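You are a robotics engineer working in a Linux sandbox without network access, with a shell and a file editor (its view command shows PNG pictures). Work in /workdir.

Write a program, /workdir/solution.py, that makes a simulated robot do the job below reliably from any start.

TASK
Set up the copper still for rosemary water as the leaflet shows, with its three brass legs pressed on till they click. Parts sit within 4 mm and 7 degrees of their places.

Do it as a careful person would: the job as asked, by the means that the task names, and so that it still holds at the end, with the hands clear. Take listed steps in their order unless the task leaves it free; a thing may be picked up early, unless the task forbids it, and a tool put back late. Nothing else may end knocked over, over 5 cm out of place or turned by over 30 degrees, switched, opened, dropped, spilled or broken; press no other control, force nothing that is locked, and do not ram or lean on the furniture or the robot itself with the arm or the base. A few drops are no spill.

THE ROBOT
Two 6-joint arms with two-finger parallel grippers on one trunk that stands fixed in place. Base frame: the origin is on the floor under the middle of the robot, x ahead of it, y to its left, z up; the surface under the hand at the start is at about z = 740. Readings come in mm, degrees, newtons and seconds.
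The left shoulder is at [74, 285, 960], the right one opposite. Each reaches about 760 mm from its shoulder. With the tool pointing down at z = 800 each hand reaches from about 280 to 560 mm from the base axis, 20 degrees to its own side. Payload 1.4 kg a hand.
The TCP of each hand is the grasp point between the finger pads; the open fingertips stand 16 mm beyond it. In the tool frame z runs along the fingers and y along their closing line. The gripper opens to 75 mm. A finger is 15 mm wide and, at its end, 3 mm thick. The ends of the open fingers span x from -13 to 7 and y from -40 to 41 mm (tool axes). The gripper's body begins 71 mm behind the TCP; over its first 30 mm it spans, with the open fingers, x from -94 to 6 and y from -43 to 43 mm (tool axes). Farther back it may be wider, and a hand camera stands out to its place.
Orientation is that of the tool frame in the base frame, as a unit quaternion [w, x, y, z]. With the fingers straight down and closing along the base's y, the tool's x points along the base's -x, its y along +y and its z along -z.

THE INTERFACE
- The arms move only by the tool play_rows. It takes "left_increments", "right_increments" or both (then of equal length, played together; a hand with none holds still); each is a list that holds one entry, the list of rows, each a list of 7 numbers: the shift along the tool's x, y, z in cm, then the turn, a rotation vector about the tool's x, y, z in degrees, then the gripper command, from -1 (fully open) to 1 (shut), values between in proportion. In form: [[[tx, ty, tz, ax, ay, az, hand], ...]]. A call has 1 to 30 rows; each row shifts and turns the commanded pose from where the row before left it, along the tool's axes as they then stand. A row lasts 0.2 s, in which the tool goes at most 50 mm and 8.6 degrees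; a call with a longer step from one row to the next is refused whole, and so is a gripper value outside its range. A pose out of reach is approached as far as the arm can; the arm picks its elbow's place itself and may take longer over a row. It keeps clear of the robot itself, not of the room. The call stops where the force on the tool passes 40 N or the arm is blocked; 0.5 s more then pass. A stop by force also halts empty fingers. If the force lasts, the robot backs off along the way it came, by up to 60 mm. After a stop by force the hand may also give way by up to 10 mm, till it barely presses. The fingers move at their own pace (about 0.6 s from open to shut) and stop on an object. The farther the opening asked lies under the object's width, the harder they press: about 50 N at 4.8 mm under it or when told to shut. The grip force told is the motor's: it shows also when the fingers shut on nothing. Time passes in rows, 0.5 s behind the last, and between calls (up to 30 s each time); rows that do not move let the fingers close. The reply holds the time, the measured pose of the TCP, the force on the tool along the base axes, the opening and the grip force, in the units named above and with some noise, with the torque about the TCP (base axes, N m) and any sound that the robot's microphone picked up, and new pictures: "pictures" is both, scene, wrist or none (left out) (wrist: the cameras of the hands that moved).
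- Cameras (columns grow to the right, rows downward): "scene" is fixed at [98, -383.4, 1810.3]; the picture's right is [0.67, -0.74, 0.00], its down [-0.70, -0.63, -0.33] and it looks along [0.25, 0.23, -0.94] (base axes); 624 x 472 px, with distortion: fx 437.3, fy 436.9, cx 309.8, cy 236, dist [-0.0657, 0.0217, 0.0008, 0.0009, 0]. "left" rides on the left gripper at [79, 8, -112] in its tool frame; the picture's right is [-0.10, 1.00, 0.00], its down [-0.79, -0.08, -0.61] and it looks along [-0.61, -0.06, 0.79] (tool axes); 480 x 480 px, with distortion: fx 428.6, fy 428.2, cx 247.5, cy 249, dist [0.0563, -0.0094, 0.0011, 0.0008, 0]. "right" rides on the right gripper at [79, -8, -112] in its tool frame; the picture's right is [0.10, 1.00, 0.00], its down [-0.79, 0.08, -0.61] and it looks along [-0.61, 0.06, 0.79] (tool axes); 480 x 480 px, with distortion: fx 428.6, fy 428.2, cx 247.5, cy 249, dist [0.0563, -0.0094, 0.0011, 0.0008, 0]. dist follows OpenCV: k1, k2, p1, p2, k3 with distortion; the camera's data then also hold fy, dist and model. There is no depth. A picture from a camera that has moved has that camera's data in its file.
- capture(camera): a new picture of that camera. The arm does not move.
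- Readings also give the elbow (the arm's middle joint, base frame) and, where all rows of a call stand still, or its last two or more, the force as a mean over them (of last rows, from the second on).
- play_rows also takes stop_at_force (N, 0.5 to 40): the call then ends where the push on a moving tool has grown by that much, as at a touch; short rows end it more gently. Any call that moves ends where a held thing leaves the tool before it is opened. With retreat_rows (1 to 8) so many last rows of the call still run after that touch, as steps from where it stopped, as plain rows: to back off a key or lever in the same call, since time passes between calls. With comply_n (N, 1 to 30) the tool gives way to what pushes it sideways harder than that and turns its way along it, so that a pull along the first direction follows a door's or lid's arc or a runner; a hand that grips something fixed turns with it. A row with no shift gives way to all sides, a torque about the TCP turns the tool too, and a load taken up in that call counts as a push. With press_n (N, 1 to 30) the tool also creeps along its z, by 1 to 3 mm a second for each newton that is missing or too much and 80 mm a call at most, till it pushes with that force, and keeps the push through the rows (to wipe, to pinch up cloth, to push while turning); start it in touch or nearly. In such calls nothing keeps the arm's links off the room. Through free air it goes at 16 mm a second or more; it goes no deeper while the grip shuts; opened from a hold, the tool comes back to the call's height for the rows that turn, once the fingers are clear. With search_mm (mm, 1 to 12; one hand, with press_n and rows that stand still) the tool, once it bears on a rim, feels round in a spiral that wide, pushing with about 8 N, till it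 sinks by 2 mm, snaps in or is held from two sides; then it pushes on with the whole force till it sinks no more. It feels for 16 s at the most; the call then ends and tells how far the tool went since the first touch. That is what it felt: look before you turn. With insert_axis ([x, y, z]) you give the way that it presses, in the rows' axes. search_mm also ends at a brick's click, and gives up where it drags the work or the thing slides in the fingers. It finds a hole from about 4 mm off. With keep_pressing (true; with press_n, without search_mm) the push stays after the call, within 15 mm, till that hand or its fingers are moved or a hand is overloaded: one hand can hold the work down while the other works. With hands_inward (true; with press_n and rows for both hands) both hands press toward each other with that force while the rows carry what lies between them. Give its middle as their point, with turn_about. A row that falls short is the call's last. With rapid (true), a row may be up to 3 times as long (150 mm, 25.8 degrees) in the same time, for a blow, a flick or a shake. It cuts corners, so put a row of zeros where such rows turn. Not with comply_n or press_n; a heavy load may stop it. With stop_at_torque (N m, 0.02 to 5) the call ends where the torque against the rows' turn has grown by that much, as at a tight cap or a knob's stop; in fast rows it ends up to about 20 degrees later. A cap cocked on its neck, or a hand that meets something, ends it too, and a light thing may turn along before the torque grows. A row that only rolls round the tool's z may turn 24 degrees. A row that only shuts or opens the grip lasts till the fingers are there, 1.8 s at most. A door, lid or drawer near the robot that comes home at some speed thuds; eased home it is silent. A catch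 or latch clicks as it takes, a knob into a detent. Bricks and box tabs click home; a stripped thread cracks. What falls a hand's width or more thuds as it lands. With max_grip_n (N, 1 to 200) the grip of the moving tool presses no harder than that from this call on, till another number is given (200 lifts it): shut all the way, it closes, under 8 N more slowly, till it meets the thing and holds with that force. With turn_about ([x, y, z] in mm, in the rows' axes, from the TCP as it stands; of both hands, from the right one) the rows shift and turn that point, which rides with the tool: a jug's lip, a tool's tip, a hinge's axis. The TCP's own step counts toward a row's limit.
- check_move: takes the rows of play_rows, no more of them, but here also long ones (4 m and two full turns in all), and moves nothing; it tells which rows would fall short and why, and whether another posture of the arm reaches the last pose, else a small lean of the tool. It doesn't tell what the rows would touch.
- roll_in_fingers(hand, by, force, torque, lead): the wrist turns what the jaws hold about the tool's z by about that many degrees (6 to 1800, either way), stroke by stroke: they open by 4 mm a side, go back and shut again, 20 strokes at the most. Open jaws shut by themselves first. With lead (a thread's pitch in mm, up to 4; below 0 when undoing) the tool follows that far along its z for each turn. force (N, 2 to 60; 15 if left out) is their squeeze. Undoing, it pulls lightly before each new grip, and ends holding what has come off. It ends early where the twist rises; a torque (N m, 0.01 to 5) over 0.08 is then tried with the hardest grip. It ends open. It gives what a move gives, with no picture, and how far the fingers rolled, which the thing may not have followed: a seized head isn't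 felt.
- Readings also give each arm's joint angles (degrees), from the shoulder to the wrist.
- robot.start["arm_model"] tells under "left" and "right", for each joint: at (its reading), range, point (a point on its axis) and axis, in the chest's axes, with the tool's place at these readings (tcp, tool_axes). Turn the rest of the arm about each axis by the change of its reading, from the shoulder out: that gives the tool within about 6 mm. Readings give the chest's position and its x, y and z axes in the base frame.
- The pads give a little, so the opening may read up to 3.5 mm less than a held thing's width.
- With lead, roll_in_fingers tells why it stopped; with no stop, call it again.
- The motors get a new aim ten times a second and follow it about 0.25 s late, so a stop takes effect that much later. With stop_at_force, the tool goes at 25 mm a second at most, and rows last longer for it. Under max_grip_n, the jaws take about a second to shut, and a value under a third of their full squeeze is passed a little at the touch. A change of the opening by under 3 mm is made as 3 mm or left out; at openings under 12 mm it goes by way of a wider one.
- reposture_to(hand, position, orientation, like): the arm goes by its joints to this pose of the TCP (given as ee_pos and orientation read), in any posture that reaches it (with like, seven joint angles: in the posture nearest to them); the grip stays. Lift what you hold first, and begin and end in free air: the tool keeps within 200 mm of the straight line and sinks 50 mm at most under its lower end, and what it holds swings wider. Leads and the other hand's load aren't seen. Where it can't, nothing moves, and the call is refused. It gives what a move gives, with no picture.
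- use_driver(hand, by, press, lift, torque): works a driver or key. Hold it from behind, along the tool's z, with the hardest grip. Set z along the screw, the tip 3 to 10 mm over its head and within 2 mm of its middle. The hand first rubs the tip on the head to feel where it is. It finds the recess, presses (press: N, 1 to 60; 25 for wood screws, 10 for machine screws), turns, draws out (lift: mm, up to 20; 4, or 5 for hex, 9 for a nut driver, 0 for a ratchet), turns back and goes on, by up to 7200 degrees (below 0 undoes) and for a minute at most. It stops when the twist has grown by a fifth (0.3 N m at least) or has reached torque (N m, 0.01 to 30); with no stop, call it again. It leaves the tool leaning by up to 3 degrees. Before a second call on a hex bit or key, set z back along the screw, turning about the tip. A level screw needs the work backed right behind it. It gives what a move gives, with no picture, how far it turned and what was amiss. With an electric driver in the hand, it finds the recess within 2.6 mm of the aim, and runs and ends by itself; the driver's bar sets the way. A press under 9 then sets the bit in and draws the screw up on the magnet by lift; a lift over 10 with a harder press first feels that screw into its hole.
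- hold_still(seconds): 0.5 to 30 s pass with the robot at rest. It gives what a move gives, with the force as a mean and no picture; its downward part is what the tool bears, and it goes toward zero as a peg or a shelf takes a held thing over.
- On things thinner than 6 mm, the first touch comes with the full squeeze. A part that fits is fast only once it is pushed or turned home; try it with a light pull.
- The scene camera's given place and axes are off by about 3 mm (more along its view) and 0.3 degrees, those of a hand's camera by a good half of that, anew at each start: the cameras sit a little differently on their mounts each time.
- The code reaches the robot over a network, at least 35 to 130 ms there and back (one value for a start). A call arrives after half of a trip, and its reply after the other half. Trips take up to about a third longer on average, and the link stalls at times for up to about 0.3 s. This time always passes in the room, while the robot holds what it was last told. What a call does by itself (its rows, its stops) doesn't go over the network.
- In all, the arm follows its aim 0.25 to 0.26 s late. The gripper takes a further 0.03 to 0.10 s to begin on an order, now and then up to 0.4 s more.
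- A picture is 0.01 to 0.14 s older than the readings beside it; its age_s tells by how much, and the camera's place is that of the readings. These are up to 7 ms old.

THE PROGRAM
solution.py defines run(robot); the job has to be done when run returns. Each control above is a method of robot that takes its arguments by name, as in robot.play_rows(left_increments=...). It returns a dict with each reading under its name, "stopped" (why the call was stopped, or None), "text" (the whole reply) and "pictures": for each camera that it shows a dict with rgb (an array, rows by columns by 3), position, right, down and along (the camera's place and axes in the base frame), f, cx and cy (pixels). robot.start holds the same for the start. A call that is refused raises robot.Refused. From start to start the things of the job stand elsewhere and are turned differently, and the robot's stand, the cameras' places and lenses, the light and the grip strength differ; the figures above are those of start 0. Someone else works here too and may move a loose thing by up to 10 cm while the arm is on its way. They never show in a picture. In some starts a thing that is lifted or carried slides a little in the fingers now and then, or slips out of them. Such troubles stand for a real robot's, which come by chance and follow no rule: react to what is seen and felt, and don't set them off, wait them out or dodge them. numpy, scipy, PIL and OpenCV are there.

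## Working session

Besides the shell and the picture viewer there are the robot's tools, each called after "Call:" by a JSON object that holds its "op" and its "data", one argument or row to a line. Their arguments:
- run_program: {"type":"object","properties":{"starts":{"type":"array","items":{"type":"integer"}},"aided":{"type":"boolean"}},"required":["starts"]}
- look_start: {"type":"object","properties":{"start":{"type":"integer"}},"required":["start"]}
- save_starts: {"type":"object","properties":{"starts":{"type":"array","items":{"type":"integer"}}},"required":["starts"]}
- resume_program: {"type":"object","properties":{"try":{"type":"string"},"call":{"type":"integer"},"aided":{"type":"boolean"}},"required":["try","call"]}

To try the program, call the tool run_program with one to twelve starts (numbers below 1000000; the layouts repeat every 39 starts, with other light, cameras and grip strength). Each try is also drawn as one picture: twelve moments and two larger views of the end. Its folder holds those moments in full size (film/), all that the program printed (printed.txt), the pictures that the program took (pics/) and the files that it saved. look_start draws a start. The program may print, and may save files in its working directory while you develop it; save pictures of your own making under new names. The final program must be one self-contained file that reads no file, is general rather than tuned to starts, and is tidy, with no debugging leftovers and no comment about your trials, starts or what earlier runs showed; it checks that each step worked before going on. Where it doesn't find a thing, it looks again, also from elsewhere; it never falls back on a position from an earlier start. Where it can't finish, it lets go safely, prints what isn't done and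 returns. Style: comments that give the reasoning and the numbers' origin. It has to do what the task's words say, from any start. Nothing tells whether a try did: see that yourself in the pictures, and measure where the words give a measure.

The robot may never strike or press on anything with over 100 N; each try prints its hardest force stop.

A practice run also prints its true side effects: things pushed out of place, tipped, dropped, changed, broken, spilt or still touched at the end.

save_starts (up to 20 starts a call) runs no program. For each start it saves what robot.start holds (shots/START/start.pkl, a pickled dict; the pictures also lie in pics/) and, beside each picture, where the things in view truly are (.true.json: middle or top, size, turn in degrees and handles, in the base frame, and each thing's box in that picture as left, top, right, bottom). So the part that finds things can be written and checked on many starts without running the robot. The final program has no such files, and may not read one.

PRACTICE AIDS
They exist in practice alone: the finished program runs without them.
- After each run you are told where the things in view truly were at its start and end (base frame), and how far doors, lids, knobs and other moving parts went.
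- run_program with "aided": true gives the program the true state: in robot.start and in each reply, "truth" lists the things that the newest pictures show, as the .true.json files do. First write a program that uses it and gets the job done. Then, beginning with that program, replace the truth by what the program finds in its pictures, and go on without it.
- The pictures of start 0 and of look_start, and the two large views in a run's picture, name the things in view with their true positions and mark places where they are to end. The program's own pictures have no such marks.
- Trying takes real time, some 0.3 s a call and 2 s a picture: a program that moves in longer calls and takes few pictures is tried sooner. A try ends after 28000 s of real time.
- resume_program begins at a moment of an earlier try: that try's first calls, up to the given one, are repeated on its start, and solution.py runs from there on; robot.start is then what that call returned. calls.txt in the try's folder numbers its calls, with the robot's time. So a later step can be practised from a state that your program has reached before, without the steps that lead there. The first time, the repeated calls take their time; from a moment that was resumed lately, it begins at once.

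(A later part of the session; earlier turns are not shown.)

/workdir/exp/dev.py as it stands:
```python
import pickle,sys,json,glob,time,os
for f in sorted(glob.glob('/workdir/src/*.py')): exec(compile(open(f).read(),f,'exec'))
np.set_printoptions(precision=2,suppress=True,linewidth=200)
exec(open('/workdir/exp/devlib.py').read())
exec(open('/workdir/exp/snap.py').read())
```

```bash
cd /workdir; cat src/c_parts.py src/e_belief.py
```

```text
# ----------------------------------------------------------------------------------------------
# The kit. Each part's frame has its origin under its middle and z up as it sits in the still.
# Overall sizes are the kit's; the profiles were fitted to close pictures of the parts.
# ----------------------------------------------------------------------------------------------
class Kind:
    """grips: zones for the pads, best first: lowest and highest z, width, distance from the axis.
    folds: in how many turns about z it looks alike (0: round). lies: its axis' tilts when lying."""

    def __init__(self, name, pieces, grips=(), folds=0, lies=(), squeeze=30, stands=True):
        self.name, self.shape, self.grips = name, Shape(*pieces), grips
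        self.folds, self.lies, self.squeeze, self.stands = folds, lies, squeeze, stands
        materials = [*self.shape.material, *(hull.material for hull in self.shape.hulls)]
        self.colours = {STEEL if material == MIRROR else material for material in materials} - {OTHER}

    def attitudes(self):
        """The turns in which it may rest, close enough together for its edges to take over."""
        step = min(20, 1200 / self.shape.radius)
        yaws = [np.arange(0, 360 / self.folds, step) if self.folds else [0]] + [
            np.arange(0, 360, step) if tilt < 180 else [0] for tilt in self.lies]
        return np.concatenate([about(Z, yaw) @ about(X, tilt) for yaw, tilt in zip(yaws, (0, *self.lies))])

    def rest(self, T):
        """Of the tilts at which it may rest, the nearest to that of a pose."""
        return min((0, *self.lies), key=lambda tilt: abs(angle(T[:3, 2], Z) - tilt))

    def lowest(self, R):
        return (self.shape.corners @ R[2]).min()


def on(x, y=0.0, z=0.0):
    return pose(p=(x, y, z))


def gloom(radius, low, high):
    """Fills a deep hollow, where nothing has its own colour or can be made out."""
    return Lathe((0, low, OTHER), (radius, low), (radius, high), (0, high), plain=True, trust=0)


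TABLE_TOP, BOARD_TOP = 740, 748
BIG_RING, SMALL_RING = on(-68, 0, 20), on(66, 0, 20)
PINS = [pose(p=46 * direction(a)) for a in (0, 120, 240)]
ARCH = np.array([(-67, 0, 20), (-67, 0, 34), (-65.3, 0, 40.5), (-60.5, 0, 45.3), (-54, 0, 47)])
ARCH = np.r_[ARCH, ARCH[::-1] * [-1, 1, 1]]

PLINTH = Kind("plinth", [
    Box((-135, -64.8, 0), (135, 64.8, 19.8), WOOD, 2.8),
    Lathe((45.5, 0, WOOD), (45.5, 7, STEEL), (42.4, 7), (41.1, 4, WOOD), (41.1, 0), at=BIG_RING),
    Lathe((21.5, 0, WOOD), (21.5, 7, STEEL), (18.9, 7), (17.9, 4.8, WOOD), (17.9, 0), at=SMALL_RING),
    *[Lathe((3.5, 0, WOOD), (3.5, 10.4, STEEL), (2.9, 12), (0, 12), at=SMALL_RING @ pin) for pin in PINS]], folds=1)
HOLDERS = Shape(*[Lathe((outer, 8, MAT), (outer, top), (inner, top), (inner, 8), at=on(x, y), trust=0.3)
                  for x, y, inner, outer, top in ((-105, 67, 4.5, 8.5, 20), (-105, -67, 4.5, 8.5, 20),
                                                  (-110, -265, 6, 11, 20), (-100, -340, 3.5, 8.5, 21),
                                                  (0, -350, 5, 10, 27))])
BOARD = Kind("board", [Box((-160, -400, 0), (160, 400, 8), MAT, 1.5), *HOLDERS.lathes], folds=1)
BOILER = Kind("boiler", [Lathe(
    (0, 0, COPPER), (39.2, 0), (40.1, 1), (40.1, 7.2), (42, 12), (44.8, 17), (46.4, 22), (46.7, 28), (45.3, 34),
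    (42.5, 40), (36.5, 46), (25.1, 54), (25.1, 70), (23, 70), (22.3, 53), (43, 28), (38, 3), (0, 3))],
    [(57, 70, 50, 0)], squeeze=40)
BOTTLE = Kind("bottle", [Lathe(
    (0, 0, BLUE), (15.6, 0), (16.8, 1.2), (16.8, 33.6), (9, 41.2), (9, 54), (6, 54), (6, 42), (0, 42))],
    [(43.5, 54, 18, 0), (15, 33, 34, 0)], lies=(90,))
SEAL = Kind("seal", [Lathe((25.7, 0, RED), (29, 0), (29, 11), (22, 11), (22, 8), (25.7, 8), (25.7, 0))],
            [(5, 11, 8, 25)], squeeze=15)
CONE = Kind("drip cone", [Lathe(
    (0, 0, WHITE), (4.2, 0), (5.2, 1), (5.2, 11), (7.8, 11), (14.3, 22), (15.9, 27), (15.9, 33), (13.8, 33),
    (11.5, 23), (2.5, 13), (0, 13))], [(23, 33, 32, 0)], lies=(88, 67, 180), squeeze=20, stands=False)
COLUMN = Kind("column", [Lathe(
    (17.4, 0, BRASS), (20, 0), (21.2, 1.2), (21.2, 12, COPPER), (25, 12), (25, 24.2), (25.8, 25.4), (25, 26.6),
    (25, 42.3), (25.8, 43.5), (25, 44.7), (25, 62), (22.9, 62), (22.3, 12, BRASS), (17.4, 12), (17.4, 0)),
    gloom(22, 14, 50)],
    [(42, 62, 50, 0), (24, 44, 50, 0)], lies=(90, 180))
BASKET = Kind("herb basket", [Lathe(
    (0, 0, MIRROR), (19.4, 0), (20.6, 1.2), (20.6, 28.4, STEEL), (18.1, 28.4), (18.1, 22, HERB), (3, 22, OTHER),
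    (3, 48.8, BLACK), (6, 48.8), (6, 63), (4.8, 64), (0, 64))], [(52, 64, 12, 0), (8, 28, 41, 0)], lies=(90, 112))
DOME = Kind("dome", [Lathe(
    (0, 44, COPPER), (17.5, 12, BRASS), (17.5, 0), (20, 0), (21.2, 1.2), (21.2, 12, COPPER), (25.2, 12), (27.2, 17),
    (28.8, 23), (28.2, 29), (25.8, 35), (21.3, 40), (11, 45), (8.6, 47.5), (8, 50, BRASS), (8, 62), (6.3, 62),
    (4.6, 60, COPPER), (4.6, 52), (0, 52))], [(51, 62, 16, 0), (16, 34, 58, 0)], lies=(125, 72))
LEG = Kind("leg", [Lathe(
    (0, 13, BRASS), (4.2, 13), (4.2, 1.5), (5.5, 0), (7, 0), (7, 92), (4, 92), (4, 99), (2.2, 101), (0, 101))],
    [(70, 92, 14, 0), (42, 64, 14, 0), (14, 36, 14, 0)], lies=(90,), squeeze=60)
CRADLE = Kind("cradle", [
    Lathe((8.2, 0, BLACK), (40.4, 0), (40.4, 5), (34.5, 5), (34.5, 17), (31.9, 17), (30.6, 15), (30.6, 5), (8.2, 5),
          (8.2, 0)),
    *[Lathe((4.8, 0, BLACK), (9, 0), (9, 7), (4.8, 7), (4.8, 0), at=pin) for pin in PINS]],
    [(9, 17, 69, 0), (10, 17, 5, 32)], folds=3)
COOLER = Kind("cooler", [Lathe(
    (4.6, 0, COPPER), (28.4, 0), (29.6, 1.2), (29.6, 56), (30.7, 58), (29.7, 60), (26.7, 60), (26.7, 3), (4.6, 3),
    (4.6, 0))], [(40, 60, 60, 0), (22, 42, 60, 0)], lies=(90, 180))
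COIL = Kind("coil", [
    Lathe((0, 0, COPPER), (3.1, 0), (4.1, 1), (4.1, 18, BRASS), (14.1, 18), (14.1, 23.2), (0, 23.2)),
    Lathe((14, 25.5, COPPER), (19.8, 25.5), (21.8, 29.5), (21.8, 64), (19.8, 68), (14, 68), (14, 25.5), plain=True, trust=0.15),
    Lathe((4.9, 66, COPPER), (4.9, 79.7, BRASS), (8, 79.7), (8, 93), (6.3, 93), (4.5, 91, COPPER), (4.5, 83), (0, 83))],
    [(80, 93, 16, 0), (38, 60, 44, 0)], lies=(90,), stands=False)
PIPE = Kind("pipe", [
    *[rod(a, b, 5.3, COPPER) for a, b in zip(ARCH, ARCH[1:])],
    Lathe((7, 49, BRASS), (7, 68), (4.6, 68), (3.2, 66.5, COPPER), (3.2, 57), (0, 57)),
    *[Lathe((0, 0, BRASS), (2.5, 0), (3.8, 1.5), (3.8, 10.8), (7.4, 10.8), (7.4, 19.8), (0, 19.8), at=on(x))
      for x in (-67, 67)]], [(55, 68, 14, 0)], folds=2, lies=(90,), squeeze=40, stands=False)
THERMOMETER = Kind("thermometer", [Lathe(
    (0, 0, MIRROR), (2.3, 0), (2.3, 13.7), (5.9, 13.7), (5.9, 18.3), (15, 18.3), (15, 28.5),
    (13.4, 30, WHITE), (0, 30))],
    [(19.5, 30, 30, 0)], lies=(90, 55, 180), squeeze=20, stands=False)

# What stands round the board, from the middle of its underside: table, wall, shelves, a cloth, and
# the wedge that the leaning leaflet stays within however it is turned.
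TABLE_SHAPE = Shape(Box((-215, -665, -30), (640, 550, 0), TABLE), rod((385, -550, 0), (385, -550, 75), 125, OTHER))
AROUND = Shape(Box((-900, -900, 0), (900, -660, 900)), Box((150, 590, 0), (900, 900, 250)),
               Hull([(x, y, z) for x, z in ((182, 0), (335, 270), (600, 0), (600, 270)) for y in (-290, 240)], OTHER),
               rod((600, 0, 0), (600, 0, 1), 1, OTHER))
# The robot's own platform and mast, in the base frame.
STAND = Shape(Box((-120, -452, 793), (166, 452, 861)), rod((0, 0, 860), (0, 0, 1500), 45, OTHER),
              *[rod((60, y, 860), (60, y, 1000), 58, OTHER) for y in (-300, 300)])
# Until the table has been seen, the hands keep above the tallest part and over the near half.
UNSEEN = Shape(Box((168, -900, 700), (900, 900, 860)), rod((168, 0, 700), (168, 0, 701), 1, OTHER))
FAR_HALF = Shape(Box((530, -900, 700), (900, 900, 1020)), Box((0, -900, 700), (900, -600, 1500)), rod((530, 0, 700), (530, 0, 701), 1, OTHER))


class Step:
    """A part and its seat. Each mate names what bears it, a point of that, and the part's point
    that comes to lie there. It slides `depth` mm into its fit, and is lowered `drop` mm in all."""

    def __init__(self, name, kind, mates, depth, drop=0, clicks=False):
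        self.name, self.kind, self.mates, self.depth, self.clicks = name, kind, mates, depth, clicks
        self.rise = max(depth, drop) + 18


FOOT = (0, 0, 0)
# The leaflet's steps 2 to 13; its first is the plinth, which stands ready.
STEPS = [
    Step("boiler", BOILER, [("plinth", BIG_RING[:3, 3], FOOT)], 7),
    Step("bottle", BOTTLE, [("plinth", SMALL_RING[:3, 3], FOOT)], 7, 12),
    Step("lower seal", SEAL, [("boiler", (0, 0, 62), FOOT)], 8),
    Step("drip cone", CONE, [("bottle", (0, 0, 43), FOOT)], 11),
    Step("column", COLUMN, [("lower seal", (0, 0, -1), FOOT)], 12),
    Step("herb basket", BASKET, [("column", (0, 0, 15), FOOT)], 47),
    Step("upper seal", SEAL, [("column", (0, 0, 54), FOOT)], 8, 22),
    Step("dome", DOME, [("upper seal", (0, 0, -1), FOOT)], 12, 23),
    *[Step(f"leg {i + 1}", LEG, [("plinth", (SMALL_RING @ pin)[:3, 3], FOOT)], 12, clicks=True)
      for i, pin in enumerate(PINS)],
    Step("cradle", CRADLE, [(f"leg {i + 1}", (0, 0, 92), pin[:3, 3]) for i, pin in enumerate(PINS)], 9),
    Step("cooler", COOLER, [("cradle", (0, 0, 5), FOOT)], 12),
    Step("coil", COIL, [("cooler", (0, 0, 4), (0, 0, 18))], 18, 75),
    Step("pipe", PIPE, [("dome", (0, 0, 62), (-67, 0, 10.8)), ("coil", (0, 0, 93), (67, 0, 10.8))], 11),
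    Step("thermometer", THERMOMETER, [("pipe", (0, 0, 68), (0, 0, 13.7))], 14)]


# ----------------------------------------------------------------------------------------------
# What is known: one Kalman filter over the errors of both arms, their cameras and all things.
# The readings are off by degrees, but by a few fixed causes, which sightings of the plinth reveal.
# ----------------------------------------------------------------------------------------------
class Belief:
    def __init__(self):
        self.cov, self.members = np.zeros((0, 0)), []

    def add(self, member, spread):
        self.members.append(member)
        self.cov = block_diag(self.cov, np.diag(np.square(spread)))
        return np.arange(len(self.cov) - len(spread), len(self.cov))

    def relation(self, seen, viewer, offset=np.eye(4)):
        """The matrix from all errors to the step of `seen` against `viewer`, and its covariance."""
        G = adjoint(inv(seen.pose @ offset)) @ (seen.jacobian() - viewer.jacobian())
        return G, G @ self.cov @ G.T + 1e-6 * np.eye(6)

    def learn(self, seen, viewer, found, information):
        """Take in that `seen` is now thought to be at `found` in the viewer's frame."""
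        G, S = self.relation(seen, viewer)
        PG = self.cov @ G.T
        for _ in range(3):      # repeated, since a first correction of degrees is not quite linear
            errors = PG @ np.linalg.solve(S, gap(inv(viewer.pose) @ seen.pose, found))
            for member in self.members:
                member.absorb(errors[member.slots])
        self.cov -= PG @ np.linalg.solve(np.eye(6) + information @ S, information) @ PG.T
        self.cov = (self.cov + self.cov.T) / 2


class Frame:
    """An uncertain pose that rides on a parent frame, or stands in the room (parent None)."""

    def __init__(self, belief, parent, local, spread):
        self.belief, self.parent, self.local = belief, parent, local
        self.slots = belief.add(self, spread)

    @property
    def pose(self):
        return self.local if self.parent is None else self.parent.pose @ self.local

    def jacobian(self):
        """The step of the room's frame that moves this one as each error does."""
        J = np.zeros((6, len(self.belief.cov))) if self.parent is None else self.parent.jacobian()
        J[:, self.slots] += adjoint(self.pose)
        return J

    def absorb(self, step):
        self.local = stepped(self.local, step)

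    def doubt(self, spread, at=np.eye(4)):
        """It may have moved by about this step, counted in the frame `at` that rides on it."""
        A = adjoint(at) * spread
        self.belief.cov[np.ix_(self.slots, self.slots)] += A @ A.T

    def reset(self, parent, local, spread, at=np.eye(4)):
        self.parent, self.local = parent, local
        self.belief.cov[self.slots], self.belief.cov[:, self.slots] = 0, 0
        self.doubt(spread, at)

    def expect(self, T, spread):
        """Take in that it must lie within about this step of T."""
        information = np.diag(np.square(spread, dtype=float) ** -1)
        prior = np.linalg.inv(self.belief.relation(self, self.parent)[1])
        step = np.linalg.solve(information + prior, information @ gap(self.pose, T))
        self.belief.learn(self, self.parent, stepped(self.local, step), information)

    def attach(self, parent):
        """From now on ride on `parent`, staying where it is."""
        F = np.eye(len(self.belief.cov))
        F[self.slots] = self.belief.relation(self, parent)[0]
        self.belief.cov = F @ self.belief.cov @ F.T
        self.parent, self.local = parent, inv(parent.pose) @ self.pose
```

```bash
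cd /workdir; cat src/d_pic.py
```

```text
# ----------------------------------------------------------------------------------------------
# Pictures
# ----------------------------------------------------------------------------------------------
# A colour is (light, tint, warmth): log brightness, log red/green less 0.4 of the warmth (the share
# that goes with a lamp's colour), log green/blue; all relative to the grey fingers, which removes
# exposure and cast. Material, mean and spread, as measured on the kit:
COLOURS = np.array([
    [MAT, 0.98, -0.110, 0.00, 0.25, 0.016, 0.035],
    [TABLE, 1.28, 0.016, 0.12, 0.25, 0.016, 0.04],
    [WOOD, 0.45, 0.172, 0.23, 0.30, 0.030, 0.07],
    [COPPER, 0.55, 0.36, 0.57, 0.40, 0.07, 0.16],
    [COPPER, 1.30, 0.24, 0.28, 0.30, 0.07, 0.12],       # its glare
    [COPPER, -0.10, 1.00, 0.80, 0.40, 0.45, 0.35],      # its hollows
    [BRASS, 0.40, -0.20, 1.15, 0.35, 0.16, 0.33],
    [RED, 0.55, 0.92, 0.11, 0.35, 0.10, 0.08],
    [BLUE, 0.30, -0.05, -0.60, 0.45, 0.15, 0.28],
    [BLUE, 0.65, 0.03, -0.12, 0.30, 0.08, 0.16],        # its sides, which mirror the table
    [STEEL, 1.00, 0.008, 0.01, 0.35, 0.028, 0.07],
    [BLACK, -0.30, 0.005, -0.03, 0.45, 0.04, 0.07],
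    [BLACK, -0.25, 0.10, 0.06, 0.30, 0.05, 0.08],       # beside copper
    [WHITE, 1.10, -0.005, -0.055, 0.45, 0.018, 0.045],
    [WHITE, 0.85, 0.010, 0.04, 0.35, 0.020, 0.05],      # its underside, lit by the table
    [WHITE, 0.95, -0.065, -0.01, 0.30, 0.025, 0.05],    # lit by the mat
    [HERB, 0.15, -0.41, 0.30, 0.30, 0.07, 0.08],
    [MIRROR, 0.78, -0.09, 0.01, 0.25, 0.025, 0.04],     # bright steel over the mat
    [MIRROR, 0.80, 0.00, 0.06, 0.30, 0.035, 0.05],      # over the table
    [MIRROR, 1.00, 0.008, 0.01, 0.35, 0.028, 0.07]])    # where it faces up
SHADE = np.array([-0.9, 0, 0.11])       # in the hand's shadow there is only the room's warmer light


def colour_features(rgb):
    r, g, b = np.moveaxis(np.log(rgb + 4), -1, 0)      # the 4 keeps the grain of dark pixels small
    return np.stack([np.log(rgb.mean(-1) + 4), r - g - 0.4 * (g - b), g - b], -1)


def colour_bin(colour):
    """Index into the table of likenesses; the bins are finest near grey, where materials crowd."""
    light = np.clip(colour[..., 0] * 6 + 12.5, 0, 31).astype(np.int32)
    hue = np.clip(np.arcsinh(colour[..., 1:] * np.float32([14, 10])) * 7 + 28.5, 0, 55).astype(np.int32)
    return (light * 56 + hue[..., 0]) * 56 + hue[..., 1]


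@functools.lru_cache(maxsize=None)
def likeness_table():
    """For each material and colour bin how well they fit: 1 for the material that fits best."""
    hues = np.sinh((np.arange(56) - 28) / 7)
    colours = np.stack(grid((np.arange(32) - 12) / 6, hues / 14, hues / 10), -1)
    fits = np.zeros((OTHER, len(colours)))
    for material, *row in COLOURS:
        for shade, share in ((0, 1), (SHADE, 0.3 * (material != BLACK))):
            odds = np.sum(((colours - shade - row[:3]) / row[3:]) ** 2, -1)
            fits[int(material)] += share * (1 + odds / 5) ** -4 / np.sqrt(np.prod(row[3:]))
    return np.sqrt(np.concatenate([fits / fits.max(0), np.ones_like(fits[:1])])).astype(np.float32)


def sample(image, uv):
    flat = np.ascontiguousarray(uv.reshape(len(uv), -1, 2), np.float32)
    out = cv2.remap(image, flat, None, cv2.INTER_LINEAR, borderMode=cv2.BORDER_REPLICATE)
    return out.reshape(uv.shape[:-1] + image.shape[2:])


class Lens:
    def __init__(self, data):
        self.focal = np.array([data["f"], data.get("fy", data["f"])], float)
        self.middle = np.array([data["cx"], data["cy"]], float) - 0.5
        self.dist = np.array(data.get("dist", np.zeros(5)), float)
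        self.size = np.array(np.shape(data["rgb"])[1::-1])

    def project(self, points):
        """Pixels of points in the camera's frame (OpenCV's lens model)."""
        x, y = np.moveaxis(points[..., :2] / np.maximum(points[..., 2:], 1), -1, 0)
        k1, k2, p1, p2, k3 = self.dist
        rr = np.minimum(x * x + y * y, 2)
        gain = 1 + rr * (k1 + rr * (k2 + rr * k3))
        return np.stack([x * gain + 2 * p1 * x * y + p2 * (rr + 2 * x * x),
                         y * gain + 2 * p2 * x * y + p1 * (rr + 2 * y * y)], -1) * self.focal + self.middle

    def rays(self, uv):
        flat = (uv - self.middle) / self.focal
        points = np.concatenate([flat, np.ones_like(flat[..., :1])], -1)
        for _ in range(2):
            points[..., :2] += (uv - self.project(points)) / self.focal
        return unit(points)


class Picture(Lens):
    def __init__(self, data, mount, opening):
        super().__init__(data)
        hand = np.zeros(self.size[::-1], np.uint8)
        for hull in hand_shape(opening).hulls[:-2]:
            corners = self.project(apply(inv(mount), hull.corners))
            cv2.fillConvexPoly(hand, cv2.convexHull(corners.round().astype(np.int32)), 1)
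        outside = cv2.distanceTransform(1 - hand, cv2.DIST_L2, 3)
        self.free = outside > 4 + np.arange(self.size[1])[:, None] ** 2 / 25000     # nearer is less sure
        self.rgb = cv2.GaussianBlur(np.asarray(data["rgb"], np.float32), (0, 0), 0.8)
        grey = np.median(self.rgb[cv2.erode(hand, np.ones((25, 25))) > 0][::7], 0)
        colour = colour_features(cv2.GaussianBlur(self.rgb, (0, 0), 0.6)) - colour_features(grey)
        self.bin = colour_bin(colour - self._lighting(colour))

    def _lighting(self, colour):
        """The light changes over the table, and is not the fingers'. Mat, table and plinth show how."""
        off = colour[5::10, 5::10, None] - COLOURS[:3, 1:4]
        light, blur = np.zeros(3), functools.partial(cv2.GaussianBlur, ksize=(0, 0), sigmaX=8, borderType=0)
        for spread in ([0.6, 0.035, 0.12], [0.5, 0.025, 0.08], [0.4, 0.02, 0.06]):
            weight = self.free[5::10, 5::10, None] / (1 + np.sum(((off - light[..., None, :]) / spread) ** 2, -1)) ** 2
            light = blur(np.sum(off * weight[..., None], 2)) / (blur(weight.sum(2)) + 0.003)[..., None]
        return cv2.resize(light.astype(np.float32), self.free.shape[::-1])

    def clear(self, uv):
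        inside = np.all((uv > 3) & (uv < self.size - 4), -1)
        u, v = np.moveaxis(np.where(inside[..., None], uv + 0.5, 0).astype(int), -1, 0)
        return inside & self.free[v, u]

    def likeness(self, material, uv):
        """The fit of the colour at uv (n, ..., 2) to each row's material (n)."""
        u, v = np.moveaxis(np.clip(uv + 0.5, 0, self.size - 1).astype(int), -1, 0)
        return likeness_table()[material.reshape((-1,) + (1,) * (u.ndim - 1)), self.bin[v, u]]


class Outline:
    """The visible edges of a shape at pose T in the camera, with the materials on both sides."""

    def __init__(self, picture, shape, T, others, most=600):
        points, tangents, active = shape.edges(-T[:3, 3] @ T[:3, :3])
        source = np.flatnonzero(active & (shape.trust > 0))
        at = apply(T, points[source])
        uv = picture.project(at)
        keep = np.flatnonzero((at[:, 2] > 30) & picture.clear(uv))
        # Samples closer than 3 px along an edge would only repeat each other.
        stride = max(1.0, 3 * norm(apply(T, shape.centre)) / picture.focal[0] / shape.SPACING * (not shape.hulls),
                     len(keep) / most)
        keep = keep[np.arange(0, len(keep) - 0.5, stride).astype(int)]
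        source, at, uv = source[keep], at[keep], uv[keep]
        along = picture.project(at + 0.2 * tangents[source] @ T[:3, :3].T) - uv
        normal = unit(along)[:, ::-1] * [1, -1]
        rays = picture.rays(np.concatenate([uv - 1.5 * normal, uv + 1.5 * normal]))
        distance, material, index = (a.reshape(2, -1) for a in trace([(shape, T)] + others, rays))
        pixel = norm(at) / picture.focal[0]
        # An edge shows if the shape is there on one side, and the sight gets that far on one side.
        seen = np.any(index == 0, 0) & (distance.max(0) > norm(at) - 0.7 - 3 * pixel)
        seen &= ~np.any((index != 0) & (distance < norm(at) - 4), 0) & (norm(along) > 0.05 / pixel)
        seen &= shape.hit(-T[:3, 3] @ T[:3, :3], unit(at) @ T[:3, :3])[0] > norm(at) - 4
        # A faint edge (one material) right beside a plain one (two materials) would snap to that.
        strong = (material[0] != material[1]) & ~((material.max(0) == MIRROR) & (material.min(0) <= TABLE))
        if np.any(seen & strong):
            seen &= strong | (cKDTree(uv[seen & strong]).query(uv)[0] > 3.5)
        self.source, self.uv, self.normal = source[seen], uv[seen], normal[seen]
        self.local, self.material, self.own = points[self.source], material[:, seen], index[:, seen] == 0
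        self.weight = np.where(strong[seen], 1, 0.35) * shape.trust[self.source]

    def __len__(self):
        return len(self.uv)

    def response(self, picture, uv, rows=slice(None)):
        """Contrast across the edges if they lay at uv (n, ..., 2), and a merit from 0 to 1.

        The merit grows with the contrast (half at a twentieth of the brightness) and with the fit
        of the colours on both sides; what lies behind the shape is less certain and counts less."""
        shape = (-1,) + (1,) * (uv.ndim - 2)
        normal = self.normal[rows].reshape(shape + (2,))
        before, after = sample(picture.rgb, uv - 0.8 * normal), sample(picture.rgb, uv + 0.8 * normal)
        contrast = norm(after - before)
        merit = picture.clear(uv) / (1 + ((0.0144 * (before + after).sum(-1) + 2.5) / (contrast + 1e-3)) ** 2)
        for k, sign in enumerate((-1, 1)):
            floor = np.where(self.own[k, rows], 0.12, 0.35).reshape(shape)
            merit = merit * (floor + (1 - floor) * picture.likeness(self.material[k, rows], uv + sign * 2 * normal))
        return contrast, merit

    def candidates(self, picture, reach):
        """Along each normal, the offsets (px) of the peaks of contrast and their merits."""
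        s = np.arange(-reach, reach + 0.1, 0.7)
        contrast, merit = self.response(picture, self.uv[:, None] + s[:, None] * self.normal[:, None])
        a, b, c = contrast[:, :-2], contrast[:, 1:-1], contrast[:, 2:]
        offset = s[1:-1] + 0.7 * np.clip(0.5 * (c - a) / np.maximum(2 * b - a - c, 1e-6), -0.5, 0.5)
        merit = ((b > a) & (b >= c)) * merit[:, 1:-1]
        order = np.argsort(-merit, 1)[:, :5]
        return np.take_along_axis(offset, order, 1), np.take_along_axis(merit, order, 1)

    def jacobian(self, picture, T):
        """Pixels along each normal for a step of the pose."""
        at = apply(T, self.local)
        flat = self.normal * picture.focal / at[:, 2:]
        shift = np.c_[flat, -np.sum(flat * at[:, :2], 1) / at[:, 2]] @ T[:3, :3]
        return np.c_[shift, np.cross(self.local, shift) * RAD]


class Sighting:
    """The pose of a shape whose edges fit a picture best, given a guess and its covariance.

    others, as (shape, pose), may hide it, and so may riders, whose poses count from its own.
    quality is the share of the edges that were found (0 to 1), information tells how sharply they
    fix the pose, and step leads from the guess to it."""
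    FEWEST = 14

    def __init__(self, picture, shape, guess, cov, others, riders=(), start=np.zeros(6)):
        def around():
            return others + [(rider, self.pose @ T) for rider, T in riders]

        self.guess, self.pose, self.step, self.quality = guess, stepped(guess, start), start, 0.0
        self.outline = Outline(picture, shape, self.pose, around())
        if not self.visible:
            return
        J, rest = self.outline.jacobian(picture, self.pose), cov
        if np.percentile(np.sum(J @ cov * J, 1), 90) > 2.5 ** 2:
            rest = self._slide(picture, cov)
        self.doubt = np.sqrt(np.percentile(np.sum(J @ rest * J, 1), 90))
        # From wide to narrow, each edge is drawn to the peaks near it in proportion to their merits.
        rounds = ((31.5, (16, 12, 9)), (18.9, (9, 7, 5)), (10.5, (5, 3.5, 2.5)), (6.3, (2.5, 1.8, 1.2)),
                  (3.5, (1.1, 0.8, 0.7)))
        prior = np.linalg.inv(cov)
        for reach, widths in rounds[np.sum(self.doubt < np.array([8, 4.5, 2])):]:
            if self.step is not start:
                self.outline = Outline(picture, shape, self.pose, around())
            if not self.visible:
                return
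            offset, merit = self.outline.candidates(picture, reach)
            # The 7th unknown: blur and glare make a silhouette look up to half a pixel fat or thin.
            J = np.c_[self.outline.jacobian(picture, self.pose), -np.diff(1.0 * self.outline.own, axis=0).T]
            x, before, P = np.zeros(7), np.r_[self.step, 0], block_diag(prior, 0.3 ** -2)
            for width in np.repeat(widths, 3):
                share = merit * np.exp(-0.5 * ((offset - (J @ x)[:, None]) / width) ** 2)
                share /= share.sum(1, keepdims=True) + 0.1
                weight = self.outline.weight / width ** 2 / 2
                H = J.T @ ((weight * share.sum(1))[:, None] * J)
                x = np.linalg.solve(H + P, J.T @ (weight * np.sum(share * offset, 1)) - P @ before)
            self.step = self.step + x[:6]
            self.pose = stepped(guess, self.step)
        self.found = share.sum(1)
        self.sharpness = np.sum(share * merit, 1).mean()
        self.edge = np.average(self.found, weights=self.outline.weight)
        self.fill = self._fill(picture, shape, around())
        self.quality = self.edge * self.fill
        # Hundreds of edges would claim hundredths of a mm; the models and the light allow only this.
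        H = H[:6, :6] - np.outer(H[6, :6], H[6, :6]) / (H[6, 6] + P[6, 6])
        sight, A = -self.pose[:3, 3] @ self.pose[:3, :3] - shape.centre, adjoint(pose(p=shape.centre))
        floor = block_diag(0.1 ** 2 * np.eye(3) + 0.002 ** 2 * np.outer(sight, sight),
                           (8 / shape.radius) ** 2 * np.eye(3))
        damping = np.linalg.inv(np.eye(6) + H @ A @ floor @ A.T)
        self.information = damping @ H
        self.step = np.linalg.solve(self.information + prior, damping @ (H + prior) @ self.step)
        self.pose, self.surprise = stepped(guess, self.step), self.step @ prior @ self.step

    @property
    def visible(self):
        return len(self.outline) >= self.FEWEST

    def _fill(self, picture, shape, others):
        """How well the colours within the outline fit."""
        uv = self.outline.uv
        uv = np.stack(grid(*np.linspace(uv.min(0), uv.max(0), 18).T), 1)
        _, material, index = trace([(shape, self.pose)] + others, picture.rays(uv))
        inside = (index == 0) & picture.clear(uv)
        return (picture.likeness(material[inside], uv[inside]).sum() + 1) / (inside.sum() + 1.5)

    def _slide(self, picture, cov):
        """Shift the whole outline over the part of the picture where it may be. Gives the doubt that is left."""
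        middle = self.outline.local.mean(0)
        nudged = apply(stepped(self.pose, np.eye(6) * 0.01), middle[None])[:, 0]
        G = (picture.project(nudged) - picture.project(apply(self.pose, middle))).T / 0.01
        C = G @ cov @ G.T + np.eye(2)
        spread = np.sqrt(np.diag(C))
        shifts = np.stack(grid(*[np.arange(-3.5 * s, 3.5 * s, max(1.2, np.sqrt(spread.prod()) / 9)) for s in spread]), 1)
        odds = np.sum(shifts @ np.linalg.inv(C) * shifts, 1)
        shifts, odds = shifts[odds < 12], odds[odds < 12]
        rows = slice(None, None, 1 + len(self.outline) // 100)
        merit = self.outline.response(picture, self.outline.uv[rows, None] + shifts, rows)[1]
        best = np.argmax(self.outline.weight[rows] @ merit * (1 - 0.01 * odds))
        self.step = self.step + cov @ G.T @ np.linalg.solve(C, shifts[best])
        self.pose = stepped(self.guess, self.step)
        return cov - cov @ G.T @ np.linalg.solve(C, G @ cov)
```

```bash
cd /workdir; cat src/f_arm.py; cat exp/bench.py exp/b2.sh
```

```text
# ----------------------------------------------------------------------------------------------
# One arm: where it truly is, and how to get it somewhere in spite of its soft, sticky joints.
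# ----------------------------------------------------------------------------------------------
class Trouble(Exception):
    """Something did not go as planned. Before the next try, `doubtful` things are looked at again
    and `mistaken` ones are searched for anew."""

    def __init__(self, text, doubtful=(), mistaken=()):
        super().__init__(text)
        self.doubtful, self.mistaken = list(doubtful), list(mistaken)


class Arm(Frame):
    """The frame is the tool's true pose. "Joints" are true angles, "motors" are as they are read."""
    # A joint's true angle is its reading plus five terms; their usual sizes and spreads:
    ERRORS = np.array([[0, 0, 0, 0, 0, 0],                      # a fixed offset
                       [0, 0.05, 0.1, 0.4, 0.7, 0.5],           # sag for each N m of weight
                       [0.17, 0.03, 0, 0.02, 0.06, 0.04],       # play, trailing the last motion
                       [0, 0, 0, 0, 0, 0],                      # play, leaning with the weight
                       [0, 0, 0, 0, 0, 0]])                     # the rest, which drifts as it moves
    SPREADS = np.array([[0.6, 1, 1, 3, 2, 2.5], [0.001, 0.06, 0.1, 0.4, 0.6, 0.6], [0.07, 0.04, 0.04, 0.05, 0.07, 0.07],
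                        [0.001, 0.001, 0.001, 0.1, 0.1, 0.1], [0.05, 0.04, 0.04, 0.08, 0.08, 0.08]])
    DRAG = np.array([0.25, 0.8, 0.6, 0.55, 0.55, 0.45])         # degrees that a sliding joint trails its aim
    # How much the middle and the width of each dead band change from one posture to another.
    LAG_DRIFT = np.array([[0.03, 0.15, 0.15, 0.15, 0.07, 0.04], [0.03, 0.08, 0.08, 0.06, 0.04, 0.03]]).T
    SPRINGS = np.array([80, 80, 80, 10, 10, 10])                # N m a radian by which a joint is off its aim
    OPEN = 75

    def __init__(self, robot, belief, side):
        self.robot, self.side, self.opening = robot, side, self.OPEN
        self.held, self.grasp, self.clicks, self.failures = None, None, 0, 0
        super().__init__(belief, Frame(belief, None, SHOULDER[side], [4, 4, 4, 0.4, 1.2, 0.1]), None,
                         self.SPREADS.ravel())
        # The hand is off by degrees and yet only by millimetres: with each degree at joint 4 the
        # whole arm lies 4.7 mm farther ahead.
        tie = np.eye(len(belief.cov))
        tie[self.parent.slots[0], self.slots[3]] = 4.7
        belief.cov = tie @ belief.cov @ tie.T
        self.errors, self.play, self.motors = self.ERRORS.copy(), np.zeros(6), None
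        self.lag, self.lag_cov = np.c_[np.zeros(6), self.DRAG], np.tile(np.diag([0.2, 0.2]) ** 2, (6, 1, 1))
        self.read(robot.start)
        data = robot.start["pictures"].get(side) or robot.capture(camera=side)["pictures"][side]
        axes = Rotation.from_matrix(np.array([data["right"], data["down"], data["along"]]).T).as_matrix()
        mount = inv(SHOULDER[side] @ forward(self.motors)[0]) @ pose(axes, data["position"])
        self.camera, self.lens = Frame(belief, self, mount, [1.5, 1.5, 1.5, 0.2, 0.2, 0.2]), Lens(data)
        self.restate(self.motors)

    def terms(self, q, play):
        torque, ones = gravity_torques(q), np.ones_like(q)
        return np.stack([ones, torque, -play * ones, np.tanh(torque / 0.05), ones], -2)

    def absorb(self, step):
        self.errors += step.reshape(5, 6)
        self.joints = self.motors + np.sum(self.now * self.errors, 0)
        self.local = forward(self.joints)[0]

    def jacobian(self):
        J = self.parent.jacobian()
        J[:, self.slots] += np.tile(adjoint(self.parent.pose) @ twists(self.joints), 5) * self.now.ravel()
        return J

    def read(self, reply):
        """Joint angles and tool pose are both rounded; together they give the motors more finely."""
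        self.reply, get = reply, lambda name: np.array(reply[f"{self.side}_{name}"], float)
        q = np.delete(get("joint angles"), 2)
        q = q * [-1, 1, 1, 1, -1, -1] + [0, 0, 0, 0, 180, 0] if self.side == "left" else q
        T = inv(SHOULDER[self.side]) @ pose(Rotation.from_quat(np.roll(get("orientation"), -1)).as_matrix(),
                                            get("ee_pos"))
        J = adjoint(inv(T)) @ twists(q)
        q = q + np.linalg.solve(J.T @ J + 2 * np.eye(6), J.T @ gap(forward(q)[0], T))
        moved = q - (q if self.motors is None else self.motors)
        self.motors, self.width, self.force = q, float(get("gripper_width")), get("force")
        self.clicks += any(sound in str(reply.get("heard")) for sound in ("snap", "click"))
        self.play = np.clip(self.play + moved / np.maximum(self.errors[2], 0.05), -1, 1)
        self.now = self.terms(q, self.play)
        kept, drift = np.exp(-norm(moved) / 25), self.slots[24:]
        self.belief.cov[drift] *= kept
        self.belief.cov[:, drift] *= kept
        self.belief.cov[drift, drift] += (1 - kept ** 2) * self.SPREADS[4] ** 2
        self.absorb(np.r_[np.zeros(24), (kept - 1) * self.errors[4]])

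    def solve(self, T):
        return inverse(inv(self.parent.pose) @ T)

    def tool_at(self, q):
        return self.parent.pose @ forward(q)[0]

    def slack(self, q):
        """Degrees left to the nearest joint's end."""
        q = q - (self.joints - self.motors)
        return np.nan_to_num(np.minimum(q - LOW, HIGH - q).min(-1), nan=-99)

    def restate(self, motors):
        """Tell the robot its aim outright. Rows are only steps from the aim, which is unknown at first
        and after a stop, and creeps away from the sum of the rows over long moves."""
        self.aim = forward(motors)[0]
        T = SHOULDER[self.side] @ self.aim
        with contextlib.suppress(self.robot.Refused):
            self.read(self.robot.reposture_to(
                hand=self.side, position=T[:3, 3].tolist(), like=list(self.reply[f"{self.side}_joint angles"]),
                orientation=np.roll(Rotation.from_matrix(T[:3, :3]).as_quat(), 1).tolist()))

    def send(self, aims, **options):
        """Play a row for each aim of the motors (more, where a step would be too long)."""
        steps = []
        for T in forward(np.clip(aims, LOW + 0.3, HIGH - 0.3))[0]:
            whole = gap(self.aim, T)
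            parts = int(max(norm(whole[:3]) / 48, norm(whole[3:]) / 8.3)) + 1
            between = stepped(self.aim, whole * np.linspace(0, 1, parts + 1)[:, None])
            steps.extend(gap(between[:-1], between[1:]))
            self.aim = T
        rows = np.c_[np.array(steps) * [0.1, 0.1, 0.1, 1, 1, 1], np.full(len(steps), 1 - 2 * self.opening / self.OPEN)]
        for first in range(0, len(rows), 30):
            self.read(self.robot.play_rows(**{f"{self.side}_increments": [rows[first:first + 30].tolist()]}, **options))
            if why := self.reply["stopped"] or "out of reach" in self.reply["text"] and "out of reach":
                self.restate(self.motors)
                raise Trouble(f"the {self.side} arm stopped: {why}")

    def follow(self, path, free=True, **options):
        """Lead the joints along a path, a row for each entry.

        Each aim lies ahead of its joint by the lag that friction needs; a joint that is to stay gets
        an aim in the middle of its dead band. Moves through free air teach the lag."""
        steps = np.diff(path, axis=0, prepend=self.joints[None])
        moving, start = abs(steps).sum(0) > 0.06, self.motors
        sense = np.sign(steps + 1e-3 * steps.sum(0)) * moving
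        aims = path - np.sum(self.terms(path, sense) * self.errors, -2)
        aims = np.where(moving, aims, start) + self.lag[:, 0] + sense * self.lag[:, 1]
        self.send(aims, **options)
        # A joint that slid, whether meant to or not, is now at that side of its dead band; but after
        # a brisk last step it may have overshot.
        moved = self.motors - start
        sense = np.where(moving, sense[-1], np.sign(moved))
        h, slid = np.c_[np.ones(6), sense], (sense * moved > np.where(moving, 0.25, 0.12)) & free
        self.lag_cov += self.LAG_DRIFT[:, None] ** 2 * np.eye(2) * min(1, 0.05 + norm(moved) / 30)
        k = (self.lag_cov @ h[..., None])[..., 0]
        gain = k / (np.sum(k * h, 1) + 0.15 ** 2 + (0.25 * steps[-1]) ** 2)[:, None] * slid[:, None]
        self.lag += gain * np.clip(aims[-1] - self.motors - np.sum(h * self.lag, 1), -0.7, 0.7)[:, None]
        self.lag[:, 1] = np.clip(self.lag[:, 1], 0.5 * self.DRAG, 2 * self.DRAG)
        self.lag_cov -= gain[:, :, None] * k[:, None, :]

    def swing_to(self, q, speed):
        """Straight in joint space at up to `speed` mm a row, easing in and out."""
        T = forward(np.linspace(self.joints, q, 9))[0]
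        steps = norm(gap(T[:-1], T[1:]).reshape(8, 2, 3)).max(0) * 8
        rows = max(1.5 * steps[0] / speed, steps[1] / 5, min(abs(q - self.joints).max() / 2, 24))
        t = np.linspace(0, 1, 5 + int(rows))[1:, None]
        self.follow(self.joints + (q - self.joints) * (0.1 * t + 0.9 * t * t * (3 - 2 * t)))

    def line(self, T, speed):
        whole = gap(self.pose, T)
        shares = np.linspace(0, 1, 3 + int(max(norm(whole[:3]) / speed, norm(whole[3:]) / 4)))[1:, None]
        path = self.solve(stepped(self.pose, whole * shares))
        if self.slack(path).min() < 0:
            raise Trouble(f"the {self.side} arm does not reach")
        return path

    def glide(self, T, speed=6, free=True):
        """Take the tool straight to T."""
        self.follow(self.line(T, speed), free)

    # ---- setting a held part down to half a millimetre ----
    # Straight down, only joints 2 to 4 turn. The others are set beforehand and then stay stuck.
    def fit(self, q, T, free):
        """Joints that bring the held part to T by turning only the `free` ones, and by how much they miss."""
        kind, q = self.held.kind, q.copy()
        # A degree of tilt harms a fit like 0.4 mm; a turn counts by how far it shifts pins and holes.
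        weights = np.array([1, 1, 1, 0.4, 0.4, 0.8 * RAD * kind.shape.radius * (kind.folds > 1)])
        for _ in range(3):
            now = self.tool_at(q) @ self.held.local
            J = (adjoint(inv(now) @ self.parent.pose) @ twists(q))[:, free] * weights[:, None]
            miss = gap(now, T) * weights
            change = np.linalg.solve(J.T @ J + 0.005 * np.eye(len(free)), J.T @ miss)
            q[free] += change
        return q, norm(miss - J @ change)

    def plumb(self, T, free, speed=3, learn=True):
        whole = T[:3, 3] - self.held.pose[:3, 3]
        path = [self.joints]
        for share in np.linspace(1, 0, 3 + int(norm(whole) / speed))[1:]:
            path.append(self.fit(path[-1], shifted(T, -share * whole[2] * Z - share ** 3 * whole * [1, 1, 0]), free)[0])
        self.follow(np.array(path[1:]), learn)

    def trim(self, T):
        """Set joints 1, 5 and 6 for bringing the part to T.

        A joint breaks loose with a jerk, so it cannot make a small step: it takes a run-up instead.
        Where it stops is partly chance, so as few joints as will do are turned, until it is right."""
        scatter = {0: 0.5, 4: 0.35, 5: 0.1}        # mm at the part
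        sets = [list(some) for count in (1, 2, 3) for some in itertools.combinations(scatter, count)]
        lead = np.zeros(6)
        for attempt in range(7):
            if self.fit(self.joints, T, UPRIGHT)[1] < 0.4 + 0.05 * attempt:
                return
            fits = [self.fit(self.joints, T, some + UPRIGHT) for some in sets]
            costs = [norm([miss, *(scatter[j] for j in some)]) + 0.04 * norm(q - self.joints)
                     for some, (q, miss) in zip(sets, fits)]
            some, q = sets[np.argmin(costs)], fits[np.argmin(costs)][0]
            goal, run_up = self.joints.copy(), np.zeros(6)
            goal[some], run_up[some] = q[some] + lead[some], np.array([0.9, 0, 0, 0, 1.5, 2.5])[some]
            if np.any((goal - self.joints)[some] < run_up[some]):
                self.follow(np.linspace(self.joints, goal - run_up, 4)[1:])
            start = np.where(run_up > 0, np.minimum(self.joints, goal - 0.3), self.joints)
            self.follow(np.linspace(start, np.where(run_up > 0, goal, start), 5)[1:])
            lead[some] += 0.6 * (q - self.joints)[some]

    def push(self, force):
        """Press with the held part and let up again, in one call: an arm that ends a call this far
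        from its aim is taken for blocked. Each joint's aim leads by as much as its spring needs for
        its share of the force, so that the push is straight; a lower aim for the tool would push askew."""
        lever = adjoint(pose(p=-self.held.pose[:3, 3]) @ self.parent.pose) @ twists(self.joints)
        shares = np.r_[np.linspace(0.15, 1, 9), np.linspace(1, 0, 5)]
        torques = shares[:, None] * (force @ lever[:3]) / RAD / 1000
        self.send(self.motors + torques / self.SPRINGS / RAD + self.lag[:, 0] + np.tanh(torques / 0.1) * self.lag[:, 1])

    def load(self, thing, grasp=None):
        """A new weight in the hand shifts the lags, which have to be learnt again."""
        self.held, self.grasp, self.clicks, self.failures = thing, grasp, 0, 0
        self.lag_cov[UPRIGHT] += np.diag([0.4, 0.1]) ** 2

    def grip(self, opening, force=200):
        """A stop halts the fingers, so they are told again; the width that is read shows how it went."""
        self.opening = opening
        for _ in range(2):
            with contextlib.suppress(Trouble):
                return self.send(inverse(self.aim)[None].repeat(2, 0), max_grip_n=force)

    def picture(self):
        """A row that stands still lets the arm settle, and gives the readings with the picture."""
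        self.send(inverse(self.aim)[None], pictures="wrist")
        return Picture(self.reply["pictures"][self.side], self.camera.local, round(self.width))

    def body(self, q=None):
        """The arm as (shape, pose) pairs, for the other one to keep clear of and not to look through."""
        tool, points, axes = forward(self.joints if q is None else q)
        ways = [*np.diff(points[1:5], axis=0), -axes[4]]
        return [(hand_shape(round(self.width)), self.parent.pose @ tool)] + [
            (link, self.parent.pose @ pose(swing(Z, way), point)) for link, way, point in zip(LINKS, ways, points[1:])]


UPRIGHT = [1, 2, 3]     # the joints that move in the arm's upright plane
LINKS = [Shape(rod(-r * Z, (length + r) * Z, r, OTHER)) for length, r in ((264, 48), (252, 50), (74, 42), (58, 38))]
exec(open('/workdir/exp/dev.py').read())
"bench.py part parts [kinds]: the searches of exp/cases.json"
KINDS={k.name:k for k in list(globals().values()) if isinstance(k,Kind)}
cases=[c for c in json.load(open('/workdir/exp/cases.json')) if len(sys.argv)<4 or c['kind'] in sys.argv[3:] or '-'+c['kind'] not in sys.argv[3:] and sys.argv[3][0]=='-']
def setup(c):
    L=load(c['run']);K=KINDS[c['kind']];S=[s for s in L['snaps'] if c['a']<=s['n']<=c['b']]
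    C=Surveyor.__new__(Surveyor);C.belief=Belief();C.things=[];C.board=None
    for k,T in S[-1]['things']:
        if k!=K.name or k in('leg','seal') and norm(apply(T,K.shape.centre)-c['centre'])>20:
            t=C.add(KINDS[k],T,np.zeros(6))
            if k in('board','plinth'): setattr(C,k,t)
    S=[s for s in S if not any(g['name']!='plinth' for g in s['sights'])] or S
    return C,K,S,[View(picture(s),s['cam'],C.fixed()) for s in S]
if __name__=='__main__':
  for c in cases[int(sys.argv[1])::int(sys.argv[2])]:
    C,K,S,V=setup(c);t0=time.process_time();out=[]
    for q,_,T in C.search(V,K):
        q,_,T=C.match(V[::-1],K,T)
        ok=norm((apply(T,K.shape.centre)-c['centre']))<(16 if K is CRADLE else 11) and abs(angle(T[:3,2],Z)-c['tilt'])<12
        out.append((q,EV[0]*C.steadiness(K,T),ok,angle(T[:3,2],Z),norm(apply(T,K.shape.centre)-c['centre'])))
    good=[o for o in out if o[2]];bad=[o for o in out if not o[2]]
    f=lambda L,k:'%.2f/%3.0f'%max(L,key=lambda o:o[k])[:2]+' t%3.0f d%2.0f'%max(L,key=lambda o:o[k])[3:] if L else '-'
    print(c['run'][2:].replace('_start',':'),c['a'],K.name[:4],c['tilt'],'| good',f(good,0),'| bad',f(bad,0),'|',f(bad,1),'%dv %.0fs'%(len(V),time.process_time()-t0),flush=True)
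#!/bin/bash
cd /workdir; (python exp/bench.py 0 2 "$@" > /tmp/a.txt 2>&1 & python exp/bench.py 1 2 "$@" > /tmp/b.txt 2>&1; wait); sort -k3,3 -k1,2 /tmp/a.txt /tmp/b.txt
```

```bash
cd /workdir; nproc; time exp/b2.sh 2>&1 | cut -c1-150
```

```text
2
8:54 253 bott 0 | good 0.69/272 t  0 d 3 | bad 0.27/ 33 t 91 d17 | 0.27/ 33 t 91 d17 7v 2s
8:47 997 coil 90 | good 0.67/171 t 90 d 6 | bad - | - 6v 1s
8:52 919 coil 84 | good 0.56/166 t 84 d 7 | bad - | - 7v 2s
8:89 998 coil 90 | good 0.62/124 t 90 d 3 | bad - | - 7v 1s
8:52 428 colu 90 | good 0.70/397 t 90 d 1 | bad - | - 6v 2s
8:54 844 crad 0 | good 0.68/942 t  0 d16 | bad - | - 7v 2s
8:89 856 crad 0 | good 0.73/975 t  0 d11 | bad - | - 6v 1s
8:47 637 dome 124 | good 0.74/218 t124 d 7 | bad - | - 6v 1s
7:80 371 drip 71 | good 0.82/294 t 71 d 1 | bad 0.51/ 84 t 91 d12 | 0.51/ 84 t 91 d12 7v 4s
8:41 379 drip 0 | good 0.79/189 t  0 d 5 | bad 0.69/143 t 19 d 7 | 0.69/143 t 19 d 7 6v 4s
8:41 426 drip 0 | good 0.77/240 t  1 d 5 | bad 0.53/119 t 30 d10 | 0.53/119 t 30 d10 7v 5s
8:47 340 drip 66 | good 0.75/193 t 67 d 5 | bad 0.35/ 39 t102 d 5 | 0.35/ 39 t102 d 5 7v 3s
8:47 496 herb 0 | good 0.56/185 t  0 d 6 | bad - | - 5v 2s
8:55 439 herb 58 | good 0.38/136 t 58 d 4 | bad - | - 6v 2s
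8:54 632 leg 90 | good 0.67/141 t 90 d 3 | bad 0.09/-26 t 94 d20 | 0.09/-26 t 94 d20 7v 1s
8:55 1544 pipe 0 | good 0.69/376 t  0 d 2 | bad - | - 6v 1s
8:52 296 seal 21 | good 0.63/184 t 21 d 2 | bad - | - 7v 0s
8:89 393 seal 0 | good 0.59/ 94 t  2 d 3 | bad - | - 5v 0s
7:86 950 ther 180 | good 0.53/119 t179 d 2 | bad 0.62/105 t  1 d13 | 0.62/105 t  1 d13 7v 4s
7:91 700 ther 90 | good 0.62/137 t 90 d 2 | bad 0.41/ 44 t 54 d 4 | 0.41/ 44 t 54 d 4 5v 4s
7:94 1114 ther 180 | good 0.57/162 t179 d 3 | bad 0.63/121 t  7 d 3 | 0.63/121 t  7 d 3 8v 5s
8:41 1101 ther 180 | good 0.58/199 t178 d 6 | bad 0.39/  9 t176 d333 | 0.32/ 56 t 33 d20 7v 5s
8:41 1133 ther 180 | good 0.54/ 77 t177 d 7 | bad 0.48/ 40 t  3 d15 | 0.48/ 40 t  3 d15 5v 3s
8:41 1159 ther 180 | good 0.58/128 t179 d 5 | bad 0.44/ 45 t 59 d 7 | 0.44/ 45 t 59 d 7 4v 3s
8:47 1190 ther 90 | good 0.52/ 66 t 92 d 5 | bad 0.40/ 50 t 90 d14 | 0.40/ 50 t 90 d14 5v 4s
8:47 1228 ther 90 | good 0.55/ 93 t 91 d 5 | bad 0.41/ 75 t 90 d14 | 0.41/ 75 t 90 d14 7v 6s
8:47 997 ther 90 | good 0.53/ 36 t 92 d 5 | bad 0.45/ 47 t 91 d13 | 0.45/ 47 t 91 d13 6v 3s
8:52 919 ther 90 | good - | bad 0.39/ 53 t 43 d21 | 0.39/ 53 t 43 d21 8v 5s
8:55 1640 ther 180 | good 0.53/ 82 t179 d 2 | bad 0.56/ 55 t 55 d 9 | 0.56/ 55 t 55 d 9 5v 3s
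8:55 1830 ther 180 | good 0.63/ 97 t179 d 3 | bad 0.40/ 47 t 61 d15 | 0.40/ 47 t 61 d15 7v 6s
8:89 1190 ther 180 | good 0.59/102 t180 d 4 | bad 0.50/ 51 t 45 d 7 | 0.50/ 51 t 45 d 7 5v 2s
8:89 1255 ther 56 | good 0.26/ 13 t 65 d10 | bad 0.39/ 29 t 77 d14 | 0.29/ 40 t103 d 5 6v 4s
8:89 1297 ther 56 | good 0.58/155 t 57 d 3 | bad 0.31/ 40 t 57 d12 | 0.31/ 61 t173 d 8 7v 5s
real	1m10.932s
user	2m12.854s
sys	0m1.391s
```

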